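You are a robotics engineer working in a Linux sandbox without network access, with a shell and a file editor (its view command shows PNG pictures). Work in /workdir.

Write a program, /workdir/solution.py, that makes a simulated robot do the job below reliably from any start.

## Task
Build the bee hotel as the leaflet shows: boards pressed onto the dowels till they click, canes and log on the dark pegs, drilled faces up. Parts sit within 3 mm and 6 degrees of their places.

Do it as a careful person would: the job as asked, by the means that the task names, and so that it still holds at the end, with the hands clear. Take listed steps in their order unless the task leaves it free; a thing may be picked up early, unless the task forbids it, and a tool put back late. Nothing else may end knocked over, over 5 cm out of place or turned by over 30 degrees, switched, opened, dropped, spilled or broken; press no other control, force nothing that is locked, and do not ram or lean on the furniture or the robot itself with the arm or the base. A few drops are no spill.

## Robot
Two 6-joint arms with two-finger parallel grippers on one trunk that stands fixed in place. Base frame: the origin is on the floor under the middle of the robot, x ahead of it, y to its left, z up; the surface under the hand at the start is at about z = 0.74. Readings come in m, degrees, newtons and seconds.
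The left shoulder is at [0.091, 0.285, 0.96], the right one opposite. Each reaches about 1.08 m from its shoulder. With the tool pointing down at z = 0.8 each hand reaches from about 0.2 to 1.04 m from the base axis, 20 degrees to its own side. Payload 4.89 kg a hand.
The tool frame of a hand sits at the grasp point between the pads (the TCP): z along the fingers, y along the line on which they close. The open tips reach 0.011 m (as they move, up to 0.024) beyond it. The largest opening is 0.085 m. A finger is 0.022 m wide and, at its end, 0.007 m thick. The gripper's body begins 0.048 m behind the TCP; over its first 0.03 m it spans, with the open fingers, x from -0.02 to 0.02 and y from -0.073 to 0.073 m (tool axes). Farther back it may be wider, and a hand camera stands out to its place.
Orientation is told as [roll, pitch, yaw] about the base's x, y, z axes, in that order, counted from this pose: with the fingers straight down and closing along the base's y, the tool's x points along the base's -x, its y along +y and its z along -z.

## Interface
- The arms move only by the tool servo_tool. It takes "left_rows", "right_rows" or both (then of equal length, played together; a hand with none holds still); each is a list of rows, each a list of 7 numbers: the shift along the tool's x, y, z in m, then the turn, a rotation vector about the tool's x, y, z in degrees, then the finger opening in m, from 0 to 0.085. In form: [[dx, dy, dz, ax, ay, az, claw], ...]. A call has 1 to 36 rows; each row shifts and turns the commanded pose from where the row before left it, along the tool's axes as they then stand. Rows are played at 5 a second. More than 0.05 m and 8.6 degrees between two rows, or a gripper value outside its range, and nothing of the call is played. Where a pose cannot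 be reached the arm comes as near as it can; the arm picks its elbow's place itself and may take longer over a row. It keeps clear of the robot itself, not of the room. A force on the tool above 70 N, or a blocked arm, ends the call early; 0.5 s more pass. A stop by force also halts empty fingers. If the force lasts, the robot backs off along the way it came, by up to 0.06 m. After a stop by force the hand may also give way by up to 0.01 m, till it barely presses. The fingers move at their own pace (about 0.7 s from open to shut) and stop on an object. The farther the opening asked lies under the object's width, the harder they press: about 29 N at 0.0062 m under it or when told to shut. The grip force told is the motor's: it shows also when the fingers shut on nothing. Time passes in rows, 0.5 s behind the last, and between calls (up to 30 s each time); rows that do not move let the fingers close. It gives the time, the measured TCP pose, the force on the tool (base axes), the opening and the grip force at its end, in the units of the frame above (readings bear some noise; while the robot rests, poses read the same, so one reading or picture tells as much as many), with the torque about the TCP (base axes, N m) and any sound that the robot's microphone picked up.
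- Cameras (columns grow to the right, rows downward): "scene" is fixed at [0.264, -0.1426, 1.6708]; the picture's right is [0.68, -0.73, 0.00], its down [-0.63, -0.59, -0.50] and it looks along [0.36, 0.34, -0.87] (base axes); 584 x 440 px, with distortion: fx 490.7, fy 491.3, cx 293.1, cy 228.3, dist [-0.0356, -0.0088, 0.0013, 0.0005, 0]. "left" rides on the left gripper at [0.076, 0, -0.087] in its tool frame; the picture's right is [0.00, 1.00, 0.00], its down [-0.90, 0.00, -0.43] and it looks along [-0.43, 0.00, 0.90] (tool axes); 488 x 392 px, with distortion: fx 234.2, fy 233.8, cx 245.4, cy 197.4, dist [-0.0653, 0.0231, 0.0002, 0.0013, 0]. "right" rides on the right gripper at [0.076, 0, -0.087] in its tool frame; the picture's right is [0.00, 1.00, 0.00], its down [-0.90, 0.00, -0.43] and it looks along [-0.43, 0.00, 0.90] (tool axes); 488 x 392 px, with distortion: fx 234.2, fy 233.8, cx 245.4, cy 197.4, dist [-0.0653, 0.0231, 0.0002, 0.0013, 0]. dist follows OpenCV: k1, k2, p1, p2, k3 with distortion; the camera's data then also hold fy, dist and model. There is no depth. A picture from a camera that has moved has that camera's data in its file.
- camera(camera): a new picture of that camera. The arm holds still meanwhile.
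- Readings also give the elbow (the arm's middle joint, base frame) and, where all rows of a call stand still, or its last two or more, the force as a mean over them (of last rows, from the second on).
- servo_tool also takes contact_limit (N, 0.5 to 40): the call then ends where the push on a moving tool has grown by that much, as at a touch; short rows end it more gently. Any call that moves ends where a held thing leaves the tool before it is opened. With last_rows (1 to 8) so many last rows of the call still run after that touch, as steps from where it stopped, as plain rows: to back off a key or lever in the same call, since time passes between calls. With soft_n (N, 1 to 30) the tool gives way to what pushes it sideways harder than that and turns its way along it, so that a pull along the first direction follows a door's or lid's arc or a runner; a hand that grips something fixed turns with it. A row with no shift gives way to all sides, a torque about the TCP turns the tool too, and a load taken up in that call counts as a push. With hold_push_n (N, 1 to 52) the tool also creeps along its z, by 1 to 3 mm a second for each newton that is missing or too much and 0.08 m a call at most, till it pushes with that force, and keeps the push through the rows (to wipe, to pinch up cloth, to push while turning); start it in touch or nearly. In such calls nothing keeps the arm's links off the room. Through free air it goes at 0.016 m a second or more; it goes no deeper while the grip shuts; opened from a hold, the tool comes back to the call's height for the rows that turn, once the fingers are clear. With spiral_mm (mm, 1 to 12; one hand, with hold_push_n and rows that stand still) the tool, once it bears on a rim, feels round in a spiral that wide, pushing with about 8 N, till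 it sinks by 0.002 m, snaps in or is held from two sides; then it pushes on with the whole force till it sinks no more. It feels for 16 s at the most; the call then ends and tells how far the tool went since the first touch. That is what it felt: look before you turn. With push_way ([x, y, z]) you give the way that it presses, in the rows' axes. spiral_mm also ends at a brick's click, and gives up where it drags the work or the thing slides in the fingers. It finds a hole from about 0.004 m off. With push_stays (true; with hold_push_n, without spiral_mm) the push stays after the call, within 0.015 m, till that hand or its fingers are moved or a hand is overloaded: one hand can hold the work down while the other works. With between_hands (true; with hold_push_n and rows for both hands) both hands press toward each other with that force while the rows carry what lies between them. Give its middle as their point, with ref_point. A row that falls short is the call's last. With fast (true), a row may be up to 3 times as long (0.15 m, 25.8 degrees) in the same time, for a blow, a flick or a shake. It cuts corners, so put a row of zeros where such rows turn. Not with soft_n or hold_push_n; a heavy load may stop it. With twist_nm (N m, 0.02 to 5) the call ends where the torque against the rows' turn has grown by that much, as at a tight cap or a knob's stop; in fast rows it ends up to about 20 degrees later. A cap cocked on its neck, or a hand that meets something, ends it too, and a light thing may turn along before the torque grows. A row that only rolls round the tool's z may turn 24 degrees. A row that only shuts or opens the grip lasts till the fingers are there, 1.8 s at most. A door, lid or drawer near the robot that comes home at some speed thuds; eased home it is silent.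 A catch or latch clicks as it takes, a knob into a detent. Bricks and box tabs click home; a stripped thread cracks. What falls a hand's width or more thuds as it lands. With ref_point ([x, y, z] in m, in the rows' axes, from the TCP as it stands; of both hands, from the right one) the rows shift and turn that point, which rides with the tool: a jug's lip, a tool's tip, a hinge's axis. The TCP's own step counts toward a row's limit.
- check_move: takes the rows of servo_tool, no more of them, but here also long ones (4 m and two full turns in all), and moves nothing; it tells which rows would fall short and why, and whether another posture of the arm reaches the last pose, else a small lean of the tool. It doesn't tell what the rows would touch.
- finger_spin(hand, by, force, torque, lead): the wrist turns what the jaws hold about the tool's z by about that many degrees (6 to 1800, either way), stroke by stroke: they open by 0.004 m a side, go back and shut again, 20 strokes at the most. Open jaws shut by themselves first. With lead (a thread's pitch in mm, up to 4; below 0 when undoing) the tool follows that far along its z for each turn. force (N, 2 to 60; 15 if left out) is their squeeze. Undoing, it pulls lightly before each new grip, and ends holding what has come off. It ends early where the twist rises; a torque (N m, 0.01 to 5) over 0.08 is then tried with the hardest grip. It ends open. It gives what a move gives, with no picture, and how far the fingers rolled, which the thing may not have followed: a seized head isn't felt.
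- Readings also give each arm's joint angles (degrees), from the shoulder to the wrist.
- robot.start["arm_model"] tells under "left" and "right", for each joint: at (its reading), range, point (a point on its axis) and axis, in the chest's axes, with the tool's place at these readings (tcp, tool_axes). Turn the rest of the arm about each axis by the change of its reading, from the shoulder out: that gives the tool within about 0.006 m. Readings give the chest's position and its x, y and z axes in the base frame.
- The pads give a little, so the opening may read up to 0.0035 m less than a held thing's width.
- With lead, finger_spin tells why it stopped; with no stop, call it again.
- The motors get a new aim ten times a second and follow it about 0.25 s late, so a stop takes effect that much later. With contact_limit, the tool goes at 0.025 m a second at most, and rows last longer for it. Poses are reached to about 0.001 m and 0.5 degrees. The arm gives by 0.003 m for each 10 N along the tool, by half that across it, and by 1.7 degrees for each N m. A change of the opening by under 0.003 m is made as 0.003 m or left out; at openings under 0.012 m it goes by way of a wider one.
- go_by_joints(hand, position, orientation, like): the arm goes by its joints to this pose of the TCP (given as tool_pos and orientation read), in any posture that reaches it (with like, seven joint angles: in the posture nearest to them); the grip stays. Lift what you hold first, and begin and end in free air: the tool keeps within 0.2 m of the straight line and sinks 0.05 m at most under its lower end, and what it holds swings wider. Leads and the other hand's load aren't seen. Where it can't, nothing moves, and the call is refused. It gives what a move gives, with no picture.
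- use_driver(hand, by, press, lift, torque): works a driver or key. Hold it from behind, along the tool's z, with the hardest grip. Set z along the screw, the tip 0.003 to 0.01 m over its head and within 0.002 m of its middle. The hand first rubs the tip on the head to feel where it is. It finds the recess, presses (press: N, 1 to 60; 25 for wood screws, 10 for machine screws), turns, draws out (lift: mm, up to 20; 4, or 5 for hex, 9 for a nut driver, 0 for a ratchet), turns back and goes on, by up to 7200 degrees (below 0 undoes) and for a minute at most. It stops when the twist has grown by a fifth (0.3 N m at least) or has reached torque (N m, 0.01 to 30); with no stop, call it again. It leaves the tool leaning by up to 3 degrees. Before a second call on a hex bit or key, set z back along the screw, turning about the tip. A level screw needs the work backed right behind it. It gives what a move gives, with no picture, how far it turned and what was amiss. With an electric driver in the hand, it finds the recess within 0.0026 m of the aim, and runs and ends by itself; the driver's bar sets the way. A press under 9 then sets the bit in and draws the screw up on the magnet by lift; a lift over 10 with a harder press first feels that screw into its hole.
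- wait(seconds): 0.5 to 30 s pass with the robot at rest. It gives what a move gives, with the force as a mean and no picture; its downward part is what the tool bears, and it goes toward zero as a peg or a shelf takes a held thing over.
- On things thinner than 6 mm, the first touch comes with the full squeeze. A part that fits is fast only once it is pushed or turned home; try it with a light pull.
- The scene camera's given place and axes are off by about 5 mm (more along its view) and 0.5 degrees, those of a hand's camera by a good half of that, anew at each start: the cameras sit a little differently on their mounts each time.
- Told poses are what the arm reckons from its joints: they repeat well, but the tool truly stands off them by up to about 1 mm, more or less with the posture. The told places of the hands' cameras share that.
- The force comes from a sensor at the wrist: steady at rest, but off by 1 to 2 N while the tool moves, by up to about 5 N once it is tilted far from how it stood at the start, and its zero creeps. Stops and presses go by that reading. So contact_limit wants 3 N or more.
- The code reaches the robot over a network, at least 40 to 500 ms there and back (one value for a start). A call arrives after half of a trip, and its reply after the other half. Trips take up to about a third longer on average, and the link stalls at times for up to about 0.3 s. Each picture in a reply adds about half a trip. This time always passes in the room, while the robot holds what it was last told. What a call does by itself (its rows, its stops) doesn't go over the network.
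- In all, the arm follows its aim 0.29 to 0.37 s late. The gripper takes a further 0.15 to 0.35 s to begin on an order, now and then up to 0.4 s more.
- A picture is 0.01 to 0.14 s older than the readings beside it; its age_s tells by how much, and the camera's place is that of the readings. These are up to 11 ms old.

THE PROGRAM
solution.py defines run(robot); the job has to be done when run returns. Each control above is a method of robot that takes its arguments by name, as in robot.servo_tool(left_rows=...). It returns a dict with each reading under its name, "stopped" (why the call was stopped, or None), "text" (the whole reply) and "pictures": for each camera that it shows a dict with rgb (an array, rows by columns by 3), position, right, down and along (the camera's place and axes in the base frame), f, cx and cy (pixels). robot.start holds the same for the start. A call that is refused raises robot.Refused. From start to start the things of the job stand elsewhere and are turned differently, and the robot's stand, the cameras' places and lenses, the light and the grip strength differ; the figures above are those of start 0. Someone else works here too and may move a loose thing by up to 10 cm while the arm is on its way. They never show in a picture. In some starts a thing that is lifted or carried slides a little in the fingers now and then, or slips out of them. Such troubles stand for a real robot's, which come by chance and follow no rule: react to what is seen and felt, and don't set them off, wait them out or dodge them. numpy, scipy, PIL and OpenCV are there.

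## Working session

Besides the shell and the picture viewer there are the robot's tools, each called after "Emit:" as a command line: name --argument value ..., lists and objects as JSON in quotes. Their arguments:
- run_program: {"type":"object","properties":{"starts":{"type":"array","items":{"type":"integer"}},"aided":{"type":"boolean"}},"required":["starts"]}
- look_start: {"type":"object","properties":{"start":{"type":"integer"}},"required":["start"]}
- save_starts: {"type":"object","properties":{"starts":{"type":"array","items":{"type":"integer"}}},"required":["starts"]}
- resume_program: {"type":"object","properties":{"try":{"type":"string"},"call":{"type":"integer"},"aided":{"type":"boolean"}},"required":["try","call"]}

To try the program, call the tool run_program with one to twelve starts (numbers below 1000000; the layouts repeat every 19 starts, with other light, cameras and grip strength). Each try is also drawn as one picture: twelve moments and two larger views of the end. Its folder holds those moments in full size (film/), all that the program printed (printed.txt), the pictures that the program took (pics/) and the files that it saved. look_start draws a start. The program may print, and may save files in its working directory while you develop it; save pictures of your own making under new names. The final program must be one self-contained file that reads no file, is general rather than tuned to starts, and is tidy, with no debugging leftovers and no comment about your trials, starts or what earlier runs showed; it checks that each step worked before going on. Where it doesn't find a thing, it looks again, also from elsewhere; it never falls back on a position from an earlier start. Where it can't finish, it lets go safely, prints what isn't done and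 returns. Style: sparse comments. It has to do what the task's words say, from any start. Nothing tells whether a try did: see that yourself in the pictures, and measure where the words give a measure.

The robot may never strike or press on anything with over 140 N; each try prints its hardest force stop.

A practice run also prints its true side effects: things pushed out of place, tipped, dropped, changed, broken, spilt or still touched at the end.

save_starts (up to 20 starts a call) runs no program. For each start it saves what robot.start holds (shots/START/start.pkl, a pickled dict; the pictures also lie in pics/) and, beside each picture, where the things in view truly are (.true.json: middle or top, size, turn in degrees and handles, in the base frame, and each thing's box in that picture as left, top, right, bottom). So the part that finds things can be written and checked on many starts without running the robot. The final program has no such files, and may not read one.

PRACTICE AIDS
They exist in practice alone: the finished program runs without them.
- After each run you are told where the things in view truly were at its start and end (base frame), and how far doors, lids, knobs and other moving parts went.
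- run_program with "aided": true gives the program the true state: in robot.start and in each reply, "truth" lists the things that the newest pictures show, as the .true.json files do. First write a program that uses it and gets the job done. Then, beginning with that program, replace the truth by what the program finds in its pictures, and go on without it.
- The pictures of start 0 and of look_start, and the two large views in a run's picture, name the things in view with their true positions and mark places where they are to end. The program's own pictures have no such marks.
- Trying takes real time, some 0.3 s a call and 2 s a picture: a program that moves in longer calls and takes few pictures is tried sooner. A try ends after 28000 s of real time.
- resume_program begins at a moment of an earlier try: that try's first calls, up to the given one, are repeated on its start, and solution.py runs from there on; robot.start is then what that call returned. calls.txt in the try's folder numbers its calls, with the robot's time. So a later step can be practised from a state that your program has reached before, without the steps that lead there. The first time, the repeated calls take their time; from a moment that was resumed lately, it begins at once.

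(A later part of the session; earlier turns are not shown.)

```bash
cd /workdir; python3 summ.py 022
```

```text
022_start3 n=10 {'pick': (0.742, 10), 'load': (0.501, 8), 'hotel': (0.78, 8), 'seated': (0.853, 6)} 
    -1:find, -1:find, 2:sp17>0, 7:!the cross left the left hand, 7:find, 7:find, 7:find, 7:SLID, 7:z-4, 8:z-18, 8:sp19>16, 8:!the side does not go in, 8:z-3
022_start5 n=10 {'pick': (0.953, 3), 'load': (0.905, 4), 'hotel': (0.797, 10), 'seated': (0.867, 5)} 
    -1:find, -1:find, 4:sp14>0, 5:touch15, 5:touch15, 9:sp13>2
022_start6 n=5 {'pick': (0.91, 0), 'load': (0.846, 5), 'hotel': (0.733, 5), 'seated': (0.324, 5)} 
    -1:find, 5:THUD, 5:!the cross left the left hand, 5:!the cross is not felt in its place, 5:find, 5:find, 5:find, 5:!the cross is not felt in its place, 5:!the cross is not felt in its place, 5:!the cross is not felt in its place
022_start7 n=10 {'pick': (0.632, 10), 'load': (0.64, 2), 'hotel': (0.761, 6), 'seated': (0.777, 6)} 
    -1:find, -1:find, 0:SLID, 0:sp18>15, 0:!the cane does not go in, 0:z4, 2:z3, 2:sp19>16, 2:!the cane does not go in, 2:SLID, 2:sp17>0, 4:SLID, 4:sp18>1, 6:touch14, 6:touch15, 6:touch14, 7:SLID, 7:sp14>1, 8:sp15>2
022_start8 n=10 {'pick': (0.651, 10), 'load': (0.733, 10), 'hotel': (0.705, 10), 'seated': (0.789, 5)} 
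    -1:find, 3:sp12>-3, 4:relay, 6:SLID, 6:z-3, 6:touch11, 7:SLID, 7:sp11>-0, 8:sp13>1
022_start9 n=10 {'pick': (0.868, 7), 'load': (0.623, 4), 'hotel': (0.778, 8), 'seated': (0.843, 6)} 
    -1:find, -1:find, -1:find, 3:relay, 4:relay, 4:!the left hand did not get where it should: stopped in row 5 , 7:sp12>1, 8:SLID, 8:sp8>3, 10:relay
```

```bash
cd /workdir && ls && wc -l src/*.py dev.py && cat src/a_geom.py src/b_view.py
```

```text
base.py
build.sh
cam.py
core.py
dev.py
ds.py
exp1.py
exp2.py
exp3.py
exp4.py
exp5.py
exp6.py
exp7.py
lib.py
mont.py
pics
res.sh
runs
shots
solution.py
src
start0
summ.py
t1.py
t10.py
t11.py
t12.py
t13.py
t14.py
t2.py
t3.py
t4.py
t5.py
t6.py
t7.py
t8.py
t9.py
tmp
truth.py
  307 src/a_geom.py
  152 src/b_view.py
  138 src/c_detect.py
  175 src/d_arm.py
  455 src/e_job.py
   65 dev.py
 1292 total
"""Builds the bee hotel in the leaflet's order, finding every part with the hand cameras."""
import collections
import copy
import functools
import itertools

import cv2
import numpy as np
from scipy.spatial.transform import Rotation

# ---------------------------------------------------------------- poses

MM = 0.001
TABLE = 0.74
UP = np.array([0.0, 0.0, 1.0])
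DOWN = np.diag([-1.0, 1.0, -1.0])


def pose(p=(0, 0, 0), R=None):
    T = np.eye(4)
    T[:3, 3] = p
    if R is not None:
        T[:3, :3] = R
    return T


def turn(axes, degrees):
    return Rotation.from_euler(axes, degrees, degrees=True).as_matrix()


def flat(x, y, z, degrees=0.0):
    return pose((x, y, z), turn("z", degrees))


def nudge(v):
    return pose(v[:3], Rotation.from_rotvec(v[3:]).as_matrix())


def twist(T):
    return np.r_[T[:3, 3], Rotation.from_matrix(T[:3, :3]).as_rotvec()]


def inv(T):
    return pose(-T[:3, :3].T @ T[:3, 3], T[:3, :3].T)


def apply(T, P):
    return np.asarray(P, float) @ T[:3, :3].T + T[:3, 3]


def shifted(T, v):
    return pose(v) @ T


def raised(T, dz):
    return shifted(T, dz * UP)


def unit(v):
    return v / np.maximum(np.linalg.norm(v, axis=-1, keepdims=True), 1e-12)


def heading(v):
    return np.degrees(np.arctan2(v[1], v[0]))


def wrap(degrees, period=360):
    return (degrees + period / 2) % period - period / 2


def angle(a, b):
    return np.degrees(np.arccos(np.clip(unit(a) @ unit(b), -1, 1)))


# ---------------------------------------------------------------- shapes


class Solid:
    """A prism over an anticlockwise outline; levels are (height, scale) pairs. Given in mm."""

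    def __init__(self, outline, levels, smooth=False, axes=np.eye(3)):
        outline = np.asarray(outline, float)
        n, m, middle = len(outline), len(levels), outline.mean(0)
        rings = [np.c_[middle + (outline - middle) * k, np.full(n, z)] for z, k in levels]
        V = np.concatenate(rings) * MM
        i = np.arange(n)
        j = (i + 1) % n
        sides = [unit(np.cross(V[k * n + j] - V[k * n + i], V[k * n + n + i] - V[k * n + i])) for k in range(m - 1)]
        normals = np.r_[np.concatenate(sides), [-UP, UP]]
        self.depths = (normals * np.r_[V[:-n], V[[0, -1]]]).sum(1)
        self.normals, self.corners = normals @ axes.T, V @ axes.T
        foot, top = np.full(n, len(normals) - 2), np.full(n, len(normals) - 1)
        edges = []
        for k in range(m):
            below, above = (k * n - n + i if k else foot), (k * n + i if k < m - 1 else top)
            edges.append(np.c_[k * n + i, k * n + j, below, above, np.full(n, 0 < k < m - 1)])
            if k < m - 1:
                edges.append(np.c_[k * n + j, k * n + n + j, k * n + i, k * n + j, np.full(n, smooth)])
        self.edges = np.concatenate(edges)
        self.middle = self.corners.mean(0)
        self.radius = np.linalg.norm(self.corners - self.middle, axis=1).max()

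    def moved(self, T):
        new = copy.copy(self)
        new.normals, new.corners, new.middle = self.normals @ T[:3, :3].T, apply(T, self.corners), apply(T, self.middle)
        new.depths = self.depths + new.normals @ T[:3, 3]
        return new

    def hit(self, eye, rays, grow):
        """How far along each ray from the eye the solid begins; inf where it is missed."""
        out = np.full(len(rays), np.inf)
        along = (rays @ (self.middle - eye) / (rays * rays).sum(1)).clip(0)
        miss = np.linalg.norm(eye + rays * along[:, None] - self.middle, axis=1)
        near = np.flatnonzero(miss < self.radius + 2 * abs(grow))
        if len(near):
            slope = rays[near] @ self.normals.T
            slope[np.abs(slope) < 1e-12] = 1e-12
            t = (self.depths + grow - self.normals @ eye) / slope
            enter, leave = np.where(slope < 0, t, 0).max(1).clip(0), np.where(slope > 0, t, np.inf).min(1)
            out[near] = np.where(enter < leave, enter, np.inf)
        return out


class Shape:
    """Solids, and drilled holes that show only as outlines."""

    def __init__(self, solids, holes=()):
        self.solids, self.holes = list(solids), list(holes)
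        ends, planes, soft = [], [], []
        for solid in self.solids + self.holes:
            e = solid.edges
            if solid in self.holes:
                e = e[e[:, 3] == len(solid.normals) - 1][:, [0, 1, 3, 3, 4]]
            ends.append(solid.corners[e[:, :2]])
            planes.append(np.c_[solid.normals, solid.depths][e[:, 2:4]])
            soft.append(e[:, 4] > 0)
        self.ends, self.planes, self.soft = map(np.concatenate, (ends, planes, soft))
        self.corners = np.concatenate([s.corners for s in self.solids])
        self.middle = (self.corners.min(0) + self.corners.max(0)) / 2
        self.radius = np.linalg.norm(self.corners - self.middle, axis=1).max()
        self.wire = self.along(np.ones(len(self.ends), bool), 4 * MM)[0]

    def joined(self, other, T):
        return Shape(self.solids + [s.moved(T) for s in other.solids], self.holes + [s.moved(T) for s in other.holes])

    def along(self, chosen, step):
        a, d = self.ends[chosen, 0], self.ends[chosen, 1] - self.ends[chosen, 0]
        length = np.linalg.norm(d, axis=1)
        end = np.cumsum(length)
        s = np.arange(step / 2, length.sum(), step)
        k = np.searchsorted(end, s).clip(0, len(end) - 1)
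        return a[k] + d[k] * (1 - (end[k] - s) / length[k])[:, None], unit(d[k])

    def outline(self, eye, step):
        """Points and directions along the edges that face the eye."""
        front = self.planes[..., :3] @ eye > self.planes[..., 3]
        return self.along(np.where(self.soft, front[:, 0] ^ front[:, 1], front.any(1)), step)

    def hit(self, eye, rays, grow=0.0):
        return np.min([s.hit(eye, rays, grow) for s in self.solids], axis=0)

    def distance(self, P):
        return min((P @ s.normals.T - s.depths).max(1).min() for s in self.solids)


def gap(a, Ta, b, Tb, enough=0.03):
    """About the least distance between two shapes, up to enough; below 0 where they overlap."""
    T = inv(Ta) @ Tb
    least = enough
    for one, other, into in ((a, b, T), (b, a, inv(T))):
        P = apply(into, other.wire)
        P = P[np.linalg.norm(P - one.middle, axis=1) < one.radius + enough]
        if not len(P):
            break
        least = min(least, one.distance(P))
    return least


def box(lx, ly, z0, z1, x=0, y=0, degrees=0):
    outline = np.array([[-1, -1], [1, -1], [1, 1], [-1, 1]]) * [lx / 2, ly / 2]
    return Solid(outline @ turn("z", degrees)[:2, :2].T + [x, y], [(z0, 1), (z1, 1)])


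def rod(diameter, levels, x=0, y=0, n=12):
    a = np.arange(n) * 2 * np.pi / n
    r = diameter / 2 / np.cos(np.pi / n) ** 0.6
    return Solid(np.c_[x + r * np.cos(a), y + r * np.sin(a)], levels, smooth=True)


def hole(diameter, x=0, y=0):
    return rod(diameter, [(84.9, 1), (85.1, 1)], x, y)


def tip(opening):
    """How far the finger tips reach beyond the TCP."""
    return 0.024 - 0.057 * (1 - np.sqrt(1 - ((opening / 2 - 0.006) / 0.057) ** 2))


@functools.lru_cache(None)
def gripper(opening_mm, whole=False):
    h, t = opening_mm / 2, tip(opening_mm * MM) / MM
    across = np.array([[0, 0, 1.0], [1, 0, 0], [0, 1, 0]])
    profiles = [
        ([(h, t - 41), (h + 7, t - 41), (h + 7, t), (h, t)], 11),
        ([(h + 7, t - 45), (h + 14, t - 45), (h + 14, t - 7), (h + 7, t - 7)], 8),
        ([(h, t - 56), (h + 36, t - 56), (h + 33, t - 47), (h + 16, t - 40), (h, t - 40)], 14),
        ([(7, -100), (76, -100), (76, -78), (h + 36, t - 54), (h, t - 54), (7, -82)], 18),
    ]
    solids = [Solid(p, [(-w, 1), (w, 1)], axes=turn("z", a) @ across) for p, w in profiles for a in (0, 180)]
    solids.append(Solid([(-45, -100), (45, -100), (28, -54), (16, -48), (-16, -48), (-28, -54)], [(-22, 1), (22, 1)], axes=across))
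    if whole:
        solids += [rod(90, [(-290, 1), (-85, 1)]), box(55, 40, -120, -72, x=73), box(28, 50, -130, -75, x=-42)]
    return Shape(solids)


# ---------------------------------------------------------------- the kit

SIZE = {
    "cane": (18, 18, 85),
    "log": (44, 44, 85),
    "block": (47, 47, 85),
    "cross": (95, 12, 70),
    "side": (104, 12, 70),
    "roof": (100, 12, 100),
}
ROUND = ("cane", "log")
DOWEL_SPAN = {"cross": 28, "side": 38, "roof": 33}
PLATE = 0.012
PIN = 0.016


Step = collections.namedtuple("Step", "kind place depth along aside blind")


def part(kind, x, y, degrees=0, depth=28, along=0, aside=(0, 0), blind=False):
    """A place on the back board (mm, y toward the ridge), the grip for it, and the detour round its neighbours.

    At a blind place the neighbours keep the fingers too high to feel for the dowels.
    """
    return Step(kind, flat(x * MM, y * MM, 0, degrees), depth, along, np.r_[aside, 0] * MM, blind)


STEPS = (
    [part("cane", x, -8.5, aside=(3, 0)) for x in (-38, -19, 0, 19, 38)]
    + [part("cross", 0, -8.5 + 16 * s, depth=15, aside=(0, 3 * s), blind=True) for s in (-1, 1)]
    + [part("cross", 0, -84.5)]
    + [part("side", 54 * s, -38.5, 90, along=-14, aside=(3 * s, 0)) for s in (-1, 1)]
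    + [part("block", 23.75 * s, -54.5, 45 - 45 * s, depth=20, aside=(3, 0)) for s in (-1, 1)]
    + [part("log", 0, 38.3, 90)]
    + [part("cane", 33.45 * s, 24.4, -28 * s, depth=18, aside=(2 * s, 2)) for s in (-1, 1)]
    + [part("roof", 39.95 * s, 42.5, -45 * s, depth=17, aside=(4 * s, 0)) for s in (-1, 1)]
)


def make_shapes():
    tall = [(0, 1), (85, 1)]
    grid = itertools.product((-1, 0, 1), repeat=2)
    shapes = {kind: Shape([box(*SIZE[kind][:2], 0, SIZE[kind][2])]) for kind in DOWEL_SPAN}
    shapes["cane"] = Shape([rod(17, tall, n=16)], [hole(10)])
    shapes["log"] = Shape([rod(42.8, tall, n=24)], [hole(6.5)])
    shapes["block"] = Shape([box(47, 47, 0, 85)], [hole(6 if i * j else 8, 14 * i, 14 * j) for i, j in grid])
    eave = [(60, 14), (71.1, 2.9), (79.6, 11.4), (60, 31)]
    plate = [(60, -90.5), (60, 31), (0, 91), (-60, 31), (-60, -90.5)]
    solids = [box(12, 12, 0, 100, 0, 82.5, 45)]
    solids += [Solid(p, [(-12, 1), (0, 1)]) for p in (plate, eave, [(-x, y) for x, y in eave[::-1]])]
    for kind, T, *_ in STEPS:
        if kind in ROUND:
            solids.append(rod(9.7, [(0, 1), (12, 1), (16, 0.5)], *T[:2, 3] / MM))
        elif kind in DOWEL_SPAN:
            for s in (-1, 1):
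                x, y, _ = apply(T, (s * DOWEL_SPAN[kind] * MM, 0, 0)) / MM
                solids.append(rod(6, [(0, 1), (12, 1), (14.5, 0.6)], x, y, 8))
    shapes["back"] = Shape(solids)
    return shapes


SHAPES = make_shapes()


class Thing:
    """A part at a pose; what lies under floor is hidden."""

    def __init__(self, kind, T, floor=TABLE, shape=None):
        self.kind, self.T, self.floor, self.shape = kind, T, floor, shape or SHAPES[kind]

    @property
    def middle(self):
        return apply(self.T, self.shape.middle)

    @property
    def upright(self):
        return self.T[2, 2] > 0.9


def apart(shape, A, B):
    return np.linalg.norm(apply(A, shape.corners) - apply(B, shape.corners), axis=1).max()


def turns(kind):
    """The turns about its own upright that leave a part the same."""
    return [flat(0, 0, 0, a) for a in range(0, 360, 15 if kind in ROUND else 90 if kind == "block" else 180)]


def hold(kind, depth, along=0, lean=0):
    """The tool's pose in the frame of a thing that it holds by the top, closing along the thing's y. Given in mm."""
    _, width, height = SIZE[kind]
    return pose((along * MM, 0, (height - depth) * MM), turn("y", lean) @ DOWN) @ pose((0, 0, -tip(width * MM)))

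# ---------------------------------------------------------------- pictures

MOUNT = pose((0.076, 0, -0.087), turn("zy", [90, -25.42]))


class View:
    """A hand camera's picture, with the shape of that hand and the correction of the camera's pose."""

    def __init__(self, picture, hand, fix):
        u, _, v = np.linalg.svd(np.array([picture["right"], picture["down"], picture["along"]], float).T)
        self.told, self.fix = pose(picture["position"], u @ v), fix
        self.tool = self.told @ inv(MOUNT)
        self.hand = hand
        self.focal = np.array([picture["f"], picture.get("fy", picture["f"])])
        self.centre = np.array([picture["cx"], picture["cy"]])
        self.dist = np.array(picture.get("dist", np.zeros(5)), float)
        self.rgb = np.asarray(picture["rgb"], np.float32)[..., :3]
        self.size = np.array(self.rgb.shape[1::-1])

    @property
    def T(self):
        return self.told @ self.fix

    def project(self, P):
        T = self.T
        c = (P - T[:3, 3]) @ T[:3, :3]
        depth = np.maximum(c[..., 2], 1e-3)
        x, y = c[..., 0] / depth, c[..., 1] / depth
        r = np.minimum(x * x + y * y, 4)
        k1, k2, p1, p2, k3 = self.dist
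        g = 1 + r * (k1 + r * (k2 + r * k3))
        uv = [x * g + 2 * p1 * x * y + p2 * (r + 2 * x * x), y * g + p1 * (r + 2 * y * y) + 2 * p2 * x * y]
        return np.stack(uv, -1) * self.focal + self.centre

    def sees(self, P, blockers=(), grow=0.5 * MM):
        """Which points are in the picture, and not behind the hand or a blocker."""
        uv = self.project(P)
        seen = ((uv > 3) & (uv < self.size - 4)).all(1)
        eye = self.T[:3, 3]
        for shape, T, by in [(self.hand, self.tool, 0.5 * MM)] + [(s, T, grow) for s, T in blockers]:
            if seen.any():
                seen[seen] = shape.hit(apply(inv(T), eye), (P[seen] - eye) @ T[:3, :3], by) > 1
        return seen

    def edges(self, shape, T, blockers, floor, pixels=2.5):
        """The shape's visible edges as points and directions in its own frame."""
        eye = apply(inv(T), self.T[:3, 3])
        P, D = shape.outline(eye, pixels * np.linalg.norm(eye - shape.middle) / self.focal[0])
        W = apply(T, P)
        keep = (W[:, 2] > floor + 2 * MM) & self.sees(W, blockers)
        if keep.any():
            keep[keep] = shape.hit(eye, P[keep] - eye, -0.2 * MM) > 1
        return P[keep], D[keep]

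    def match(self, W, directions, reach):
        """Looks across each edge point for a step in colour: normals, places along them, strengths, weights."""
        uv = self.project(W)
        tangent = self.project(W + 1e-4 * directions) - uv
        stretch = np.linalg.norm(tangent, axis=1) * np.linalg.norm(W - self.T[:3, 3], axis=1) / (1e-4 * self.focal[0])
        tangent = unit(tangent)
        normal = tangent[:, ::-1] * [1, -1]
        offsets = np.arange(-reach - 1.5, reach + 1.6, 0.5)
        line = uv[:, None] + offsets[:, None] * normal[:, None]
        profile = sum(sample(self.rgb, line + k * tangent[:, None], cv2.INTER_CUBIC) for k in (-1, 0, 1)) / 3
        step = profile[:, 4:] - profile[:, :-4] + profile[:, 3:-1] - profile[:, 1:-3]
        g = np.linalg.norm(step, axis=2) / np.sqrt(profile[:, 2:-2].clip(0).sum(2) + 40)
        offsets = offsets[3:-3]
        peaks = (g[:, 1:-1] > g[:, :-2]) & (g[:, 1:-1] >= g[:, 2:])
        k = np.argmax(peaks * g[:, 1:-1] * np.exp(-((offsets / reach) ** 2)), 1)
        i = np.arange(len(k))
        a, b, c = g[i, k], g[i, k + 1], g[i, k + 2]
        found = peaks[i, k]
        offset = offsets[k] + 0.25 * (a - c) / np.minimum(a - 2 * b + c, -1e-6)
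        return normal, (uv * normal).sum(1) + offset * found, found * np.clip((b - 0.4) / 1.2, 0, 1), stretch.clip(0, 1)

    def errors(self, W, normal, target):
        """Pixel errors across the edges, and their gradients by the points."""
        here = (self.project(W) * normal).sum(1)
        gradient = np.stack([(self.project(W + d) * normal).sum(1) - here for d in np.eye(3) * 1e-5], 1) / 1e-5
        return here - target, gradient


def sample(image, uv, mode=cv2.INTER_LINEAR):
    uv = uv.astype(np.float32)
    return cv2.remap(image, uv[..., 0], uv[..., 1], mode, borderMode=cv2.BORDER_REPLICATE)


def freedom(mm, degrees):
    return np.r_[np.array(mm) * MM, np.radians(degrees)]


RESTING = freedom((30, 30, 0.5), (0.1, 0.1, 20))
HELD = freedom((1.5, 0.3, 3), (1.5, 1.5, 0.3))
SEATED = freedom((1.5, 1.5, 1), (2, 2, 1))
CAMERA = freedom((3, 3, 3), (0.4, 0.4, 0.4))


def levers(W, gradient, frame):
    return np.c_[gradient @ frame[:3, :3], np.cross(W - frame[:3, 3], gradient) @ frame[:3, :3]]


def fit(thing, views, others=(), free=RESTING, frame=None, reaches=(6, 4, 2.5, 1.5), calibrate=False):
    """Moves the thing's outline onto the edges in the views: its pose, and the share of edges that agree.

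    free is the expected error along and about the axes of frame. With calibrate, the views' common
    camera correction is refined in place as well.
    """
    frame = pose(thing.middle) if frame is None else frame
    others = [o for o in others if o is not thing]
    spread = np.r_[free, CAMERA if calibrate else np.full(6, 1e-9)]
    if thing.kind in ROUND and thing.upright:
        spread[5] = 1e-9
    v = np.r_[np.zeros(6), twist(views[0].fix) if calibrate else np.zeros(6)]
    T, share = thing.T, 0.0
    for reach in reaches:
        found = []
        for view in views:
            P, D = view.edges(thing.shape, T, [(o.shape, o.T) for o in others], thing.floor)
            if len(P):
                found.append((view, P, *view.match(apply(T, P), D @ T[:3, :3].T, reach)))
        if sum(len(f[1]) for f in found) < 12:
            return thing.T, 0.0
        normals, strength, length = (np.concatenate([f[k] for f in found]) for k in (2, 4, 5))
        for _ in range(4):
            errors, rows = [], []
            for view, P, normal, target, *_ in found:
                W = apply(T, P)
                error, gradient = view.errors(W, normal, target)
                errors.append(error)
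                rows.append(np.c_[levers(W, gradient, frame), -levers(W, gradient, view.T)])
            error, J = np.concatenate(errors), np.concatenate(rows) * spread
            weight = strength * length / (1 + (error / (0.3 * reach)) ** 2) / (0.5 * reach) ** 2
            v -= spread * np.linalg.solve(J.T * weight @ J + np.eye(12), J.T @ (weight * error) + v / spread)
            T = frame @ nudge(v[:6]) @ inv(frame) @ thing.T
            if calibrate:
                views[0].fix[:] = nudge(v[6:])
        weights = length[:, None] * normals**2
        share = float(np.mean(strength * (np.abs(error) < 0.9) @ weights / (weights.sum(0) + 1e-9)))
    return T, share



def refit(thing, views, others=()):
    """The best fit of a resting thing from several starts round its pose."""
    fits = []
    for x, y in itertools.product((0, -3, 3), repeat=2):
        start = Thing(thing.kind, shifted(thing.T, (x * MM, y * MM, 0)), thing.floor, thing.shape)
        fits.append(fit(start, views, [o for o in others if o is not thing]))
        if fits[-1][1] > 0.8:
            break
    return max(fits, key=lambda f: f[1])
```

```bash
cd /workdir && cat src/c_detect.py src/d_arm.py
```

```text
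# ---------------------------------------------------------------- finding things

CELL = 1.5 * MM
BENCH = np.array([[0.42, -0.42], [1.14, 0.8]])
TONES = np.array([[0, 1, 0], [1, -1, 0], [0, -1, 1]], np.float32).T

# Brightness, redness and blueness against the table's, as logarithms.
COLOURS = {
    "cross": (0.55, -0.19, 0.13),
    "log": (0.62, -0.18, 0.13),
    "block": (0.47, -0.06, 0.01),
    "side": (0.17, -0.78, 0.72),
    "roof": (-0.69, 0.76, 0.21),
    "cane": (0.4, -0.16, -0.22),
}

# The height of each kind's foot where it is laid out, and the height up to which its rack hides it.
STORED = {"cane": (0.752, 0.752), "log": (TABLE, TABLE), "block": (TABLE, TABLE)}
STORED.update({kind: (0.748, 0.772) for kind in DOWEL_SPAN})


def grid(area, z, cell):
    x, y = np.mgrid[area[0, 0]:area[1, 0]:cell, area[0, 1]:area[1, 1]:cell]
    return np.stack([x, y, np.full(x.shape, z)], -1)


@functools.lru_cache(16)
def tones(view):
    """The picture in colours relative to the table's, and a mask of what the hand leaves free."""
    P = grid(BENCH + [[0.1], [-0.12]], TABLE, 0.01).reshape(-1, 3)
    image = np.log(view.rgb + 4) @ TONES
    table = np.median(sample(image, view.project(P[view.sees(P)])[None])[0], 0)
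    mask = np.ones(image.shape[:2], np.float32)
    for solid in view.hand.solids:
        P = solid.corners[solid.edges[:, :2]]
        P = (P[:, :1] + np.linspace(0, 1, 12)[:, None] * (P[:, 1:] - P[:, :1])).reshape(-1, 3)
        uv = view.project(apply(view.tool, P[apply(inv(MOUNT), P)[:, 2] > 0.02]))
        cv2.fillConvexPoly(mask, cv2.convexHull(uv.astype(np.int32)), 0)
    return image - table, cv2.erode(mask, np.ones((7, 7)), borderValue=0)


def likeness(image, colour):
    spread = np.array([0.4, 0.07, 0.07]) + np.array([0, 0.25, 0.25]) * np.hypot(*colour[1:])
    return np.exp(-0.5 * (((image - colour) / spread) ** 2).sum(-1)).astype(np.float32)


def level(view, area, z):
    """The view's tones laid onto a level plane, and how well it sees each cell."""
    P = grid(area, z, CELL)
    image, mask = tones(view)
    uv = view.project(P).astype(np.float32)
    nearness = (0.35 / np.linalg.norm(P - view.T[:3, 3], axis=2)).astype(np.float32)
    return sample(image, uv), cv2.remap(mask, uv, None, cv2.INTER_NEAREST) * nearness**3


def evidence(views, area, z, colour):
    """Maps over a level plane, as means of the views: edge directions at doubled angles, and likeness in colour."""
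    total, weights = 0, 0.1
    for view in views:
        image, weight = level(view, area, z)
        gx, gy = (cv2.Sobel(image, -1, *d) * [1, 2, 2] / 8 for d in ((0, 1), (1, 0)))
        xx, xy, yy = (gx * gx).sum(2), (gx * gy).sum(2), (gy * gy).sum(2)
        scale = xx + yy + 0.07**2
        total = total + weight * np.stack([(xx - yy) / scale, 2 * xy / scale, likeness(image, colour)])
        weights = weights + weight
    return [cv2.GaussianBlur(m.astype(np.float32), (0, 0), 0.7) for m in total / weights]


def candidates(thing, colour, views, area, count):
    """The poses, moved and turned on the level, whose outline from above fits the views best.

    The colour is that of the top of the thing's first solid.
    """
    shape, first = thing.shape, thing.shape.solids[0]
    rest = shifted(thing.T, -apply(thing.T, first.middle) * [1, 1, 0])
    eye = apply(inv(rest), 50 * UP)
    P, D = shape.outline(eye, MM)
    on = np.flatnonzero((shape.hit(eye, P - eye, -0.2 * MM) > 1) & (np.abs(D @ rest[2, :3]) < 0.1))
    on = on[:: len(on) // (60 if len(shape.solids) == 1 else 120) + 1]
    P, D = apply(rest, P[on]), D[on] @ rest[:3, :3].T
    across, heights = 2 * np.arctan2(D[:, 0], -D[:, 1]), np.round(P[:, 2] / MM)
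    levels = [(heights == z, evidence(views, area, z * MM, colour)) for z in set(heights) if np.mean(heights == z) > 0.1]
    z = apply(rest, first.corners)[:, 2].max()
    face = grid(np.array([[-1, -1], [1, 1]]) * first.radius, z - 3 * MM, CELL).reshape(-1, 3)
    face = face[np.isfinite(first.hit(eye, apply(inv(rest), face) - eye, -MM))]
    face = face[np.random.default_rng(0).permutation(len(face))[:40]]
    like = evidence(views, area, z, colour)[2]
    cells = np.flatnonzero(cv2.blur(like, (9, 9)) > 0.12)

    def around(image, cells, offsets):
        return image.take(cells[:, None] + np.round(offsets[:, :2] / CELL).astype(int) @ [image.shape[1], 1], mode="wrap")

    span = 360 if thing.kind == "back" else 360 // len(turns(thing.kind)) if thing.upright else 180
    best, angles = np.zeros_like(like), np.zeros_like(like)
    for degrees in np.arange(0, span, 2 if thing.kind == "back" else 4):
        R, double = turn("z", degrees), across + 2 * np.radians(degrees)
        filled = around(like, cells, face @ R.T).mean(1)
        good = np.argsort(filled)[-6000:]
        at, edges = cells[good], 0
        for on, (cos, sin, _) in levels:
            edges += around(cos, at, P[on] @ R.T) @ np.cos(double[on]) + around(sin, at, P[on] @ R.T) @ np.sin(double[on])
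        score = filled[good] * edges / sum(on.sum() for on, _ in levels)
        better = score > best.flat[at]
        best.flat[at[better]], angles.flat[at[better]] = score[better], degrees
    peaks = np.argwhere((best == cv2.dilate(best, np.ones((11, 11)))) & (best > 0.02))
    peaks = sorted(map(tuple, peaks), key=lambda p: -best[p])[:count]
    return [(float(best[p]), flat(*(area[0] + np.array(p) * CELL), 0, angles[p]) @ rest) for p in peaks]


def detect(kind, count, views, known, area=BENCH):
    """Up to count things of a kind, apart from the known ones."""
    foot, floor = STORED[kind]
    rated = []
    for score, T in candidates(Thing(kind, pose(foot * UP)), COLOURS[kind], views, area, count + 3):
        thing = Thing(kind, T, floor)
        thing.T, share = fit(thing, views, known, reaches=(4, 3, 2))
        note("candidate", kind, show(thing.T), score, share)  #dev
        if share > 0.55 and score * share > 0.06:
            rated.append((score * share, thing))
    found = []
    for _, thing in sorted(rated, key=lambda r: -r[0]):
        if len(found) < count and all(gap(thing.shape, thing.T, o.shape, o.T) > -2 * MM for o in found + known):
            found.append(thing)
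    return found


def clutter(views):
    """For each cell of the bench, how far it lies within (above 0) or from (below 0) anything that is not bare table."""
    bare, seen = 0, 0
    for view in views:
        image, weight = level(view, BENCH, TABLE)
        image = cv2.blur(image, (5, 5))
        bare = bare + weight * ((np.hypot(image[..., 1], image[..., 2]) < 0.11) & (np.abs(image[..., 0]) < 0.6))
        seen = seen + weight
    free = cv2.medianBlur(np.uint8(bare > 0.4 * seen + 0.02), 19)
    return CELL * (cv2.distanceTransform(1 - free, cv2.DIST_L2, 5) - cv2.distanceTransform(free, cv2.DIST_L2, 5))


# ---------------------------------------------------------------- arms

OPEN = 0.085
CLEAR = 0.872
LANE = 0.78
LEAST_STEP = freedom((1, 1, 1), (0.5, 0.5, 0.5))

Load = collections.namedtuple("Load", "kind H")


class Trouble(Exception):
    """A step did not go as it should."""


def facing(yaw, lean=0):
    """The tool's axes with the camera behind it and the fingers leaning ahead, both along yaw."""
    return turn("yz", [-lean, yaw]) @ DOWN


class Arm:
    def __init__(self, robot, name):
        self.robot, self.name = robot, name
        self.side = 1 if name == "left" else -1
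        self.rest = pose((0.45, 0.1 + 0.55 * self.side, 1.08), DOWN)
        self.fix = np.eye(4)
        self.claw, self.load, self.snaps = OPEN, None, 0
        self.read(robot.start)
        model = robot.start["arm_model"][name]
        chest = pose(robot.start["chest position"], np.array(robot.start["chest axes"]).T)
        points, across = np.array(model["point"]), np.array(model["axis"][1])
        in_plane = points - np.outer(points @ across, across)
        self.base = apply(chest, points[0])
        self.length = sum(np.linalg.norm(in_plane[b] - in_plane[a]) for a, b in ((1, 3), (3, 4)))
        self.offset = abs((points[5] - points[0]) @ across)
        wrist = model["tcp"] - points[5]
        self.wrist, self.hand = abs(wrist @ model["axis"][5]), abs(wrist @ model["axis"][6])

    def read(self, reply):
        self.T = pose(reply[self.name + "_tool_pos"], turn("xyz", reply[self.name + "_orientation"]) @ DOWN)
        self.force = np.array(reply[self.name + "_ft_force"])
        self.opening = reply[self.name + "_finger_gap"]
        self.snaps += sum(line.startswith("heard") and ("snap" in line or "click" in line) for line in reply["text"].splitlines())
        log_reply(self, reply)  #dev

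    def posture(self, T):
        """For a tool pose: the arm's spare length, its heading and the roll of its last joint."""
        w = T[:3, 3] - self.hand * T[:3, 2] - self.base
        swing = np.arctan2(w[1], w[0]) + self.side * np.arcsin(min(self.offset / np.hypot(w[0], w[1]), 1))
        across = np.array([-np.sin(swing), np.cos(swing), 0])
        ahead = unit(np.cross(T[:3, 2], across))
        spare = self.length - np.linalg.norm(w - self.wrist * ahead + self.side * self.offset * across)
        return spare, np.degrees(swing), np.degrees(np.arctan2(-ahead @ T[:3, 1], -ahead @ T[:3, 0]))

    def reaches(self, *poses, spare=0.012):
        return all(p[0] > spare and abs(p[2]) < 160 for p in map(self.posture, poses))

    def split(self, T):
        """A pose as position, lean and a yaw that is unwound like the last joint."""
        axis = np.cross(-UP, T[:3, 2])
        lean = unit(axis) * np.radians(angle(-UP, T[:3, 2]))
        _, swing, roll = self.posture(T)
        yaw = heading(Rotation.from_rotvec(-lean).apply(-T[:3, 0]))
        return np.r_[T[:3, 3], lean, swing + roll + wrap(yaw - swing - roll)]

    def shape(self):
        hand = gripper(round(self.opening / MM))
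        return hand.joined(SHAPES[self.load.kind], self.load.H) if self.load else hand

    def above(self, T):
        """The pose, raised till hand and load clear all that stands on the table."""
        return raised(T, max(CLEAR - apply(T, self.shape().corners)[:, 2].min(), 0))

    def play(self, rows, **options):
        rows = [[*map(float, row), self.claw] for row in rows]
        reply = self.robot.servo_tool(**{self.name + "_rows": rows}, **options)
        self.read(reply)
        if self.load and (self.opening < (SIZE[self.load.kind][1] - 4) * MM or "left the tool" in reply["text"]):
            kind, self.load = self.load.kind, None
            raise Trouble(f"the {kind} left the {self.name} hand")
        return reply["stopped"]

    def move(self, *targets, pace=0.04, **options):
        """Goes straight from target to target in the servo's least steps. Returns why it stopped, if it did."""
        T, rows = self.T, []
        for start, target in zip((T, *targets), targets):
            a, b = self.split(start), self.split(target)
            degrees = np.degrees(np.linalg.norm(b[3:6] - a[3:6])) + abs(b[6] - a[6])
            n = int(np.ceil(max(np.linalg.norm(b[:3] - a[:3]) / pace, degrees / 7.5, 1)))
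            steps = np.r_[0.35, 0.7, np.ones(n - 2), 0.7, 0.35] if n > 2 and pace > 0.01 else np.ones(n)
            for c in a + np.outer(np.cumsum(steps) / steps.sum(), b - a):
                aim = pose(c[:3], Rotation.from_rotvec(c[3:6]).as_matrix() @ turn("z", c[6]) @ DOWN)
                row = np.round(twist(inv(T) @ aim) / LEAST_STEP) * LEAST_STEP
                if row.any():
                    T = T @ nudge(row)
                    rows.append([*row[:3], *np.degrees(row[3:])])
        for first in range(0, len(rows), 36):
            stopped = self.play(rows[first:first + 36], **options)
            if stopped:
                return stopped
        return None

    def go(self, *targets, **options):
        """A move that has to arrive."""
        stopped = self.move(*targets, **options)
        if stopped or np.linalg.norm(self.T[:3, 3] - targets[-1][:3, 3]) > 6 * MM:
            raise Trouble(f"the {self.name} hand did not get where it should: {stopped}")

    def fly(self, T):
        """Goes up and over to T; long ways and turns are made in front of the leaflet."""
        way = [self.above(self.T), T]
        if np.linalg.norm((T - self.T)[:2, 3]) > 0.08 or angle(T[:3, 0], self.T[:3, 0]) > 20:
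            way[1:1] = [shifted(W, (min(LANE - W[0, 3], 0), 0, 0)) for W in way]
        self.go(*way)

    def lower(self, T):
        self.go(T, pace=0.01, contact_limit=5)

    def align(self, T, point):
        """Turns the tool as T, then brings a point of the tool's frame to where T has it."""
        self.go(T)
        for _ in range(8):
            error = apply(inv(self.T) @ T, point) - point
            if np.abs(error[:2]).max() < 0.35 * MM:
                return
            self.play([np.r_[error, 0, 0, 0]])

    def feel(self, depth, limit=5):
        """Goes down by depth at most. Returns whether it touched."""
        return bool(self.move(raised(self.T, -depth), pace=0.004, contact_limit=limit))

    def push(self, force, **options):
        self.play(np.zeros((6, 6)), hold_push_n=force, **options)

    def grip(self, claw):
        self.claw = float(np.clip(claw, 0, OPEN))
        self.play(np.zeros((2, 6)))

    def release(self, by):
        self.load = None
        self.grip(self.opening + by)

    def look(self):
        view = View(self.robot.camera(camera=self.name)["pictures"][self.name], self.shape(), self.fix)
        self.T = view.tool
        return view

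    def gauge(self, view, anew=True):
        """Fits the load in a view. Takes its pose in the fingers anew, or tells whether it seems to have slid."""
        kind, H = self.load
        bare = copy.copy(view)
        bare.hand = gripper(round(self.opening / MM))
        pads, fits = view.tool @ pose((0, 0, 0.02)), []
        for down, pitch in itertools.product((0, 4, 8, 12), (0, -6, 6)):
            start = pads @ pose((0, 0, down * MM), turn("y", pitch)) @ inv(pads) @ view.tool @ H
            T, share = fit(Thing(kind, start), [bare], (), HELD, pads)
            fits.append((share - 0.005 * (down + 2 * abs(pitch)), inv(view.tool) @ T))
        share, best = max(fits, key=lambda f: f[0])
        same = fit(Thing(kind, view.tool @ H), [bare], (), HELD / 3, pads, (2, 1.5))[1]
        note("load", "anew" * anew, tshow(inv(H) @ best), share, same, true_load(self, Thing(kind, view.tool @ H)))  #dev
        if anew and share > 0.5:
            self.load = Load(kind, best)
        return share > max(same + 0.1, 0.5) and apart(SHAPES[kind], H, best) > 2.5 * MM

    def viewpoint(self, P, yaw, distance, lean=0):
        """A pose with P in the free part of the picture; the tool leans further ahead where that is needed to reach."""
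        yaw += heading(P - self.base)
        for lean in range(lean, 45, 5):
            R = facing(yaw, lean)
            ray = R @ MOUNT[:3, :3] @ unit(np.array([0, -0.35 if self.load else -0.15, 1]))
            T = self.above(pose(P - distance * ray - R @ MOUNT[:3, 3], R))
            if self.reaches(T, spare=0.03):
                return T
        return None
```

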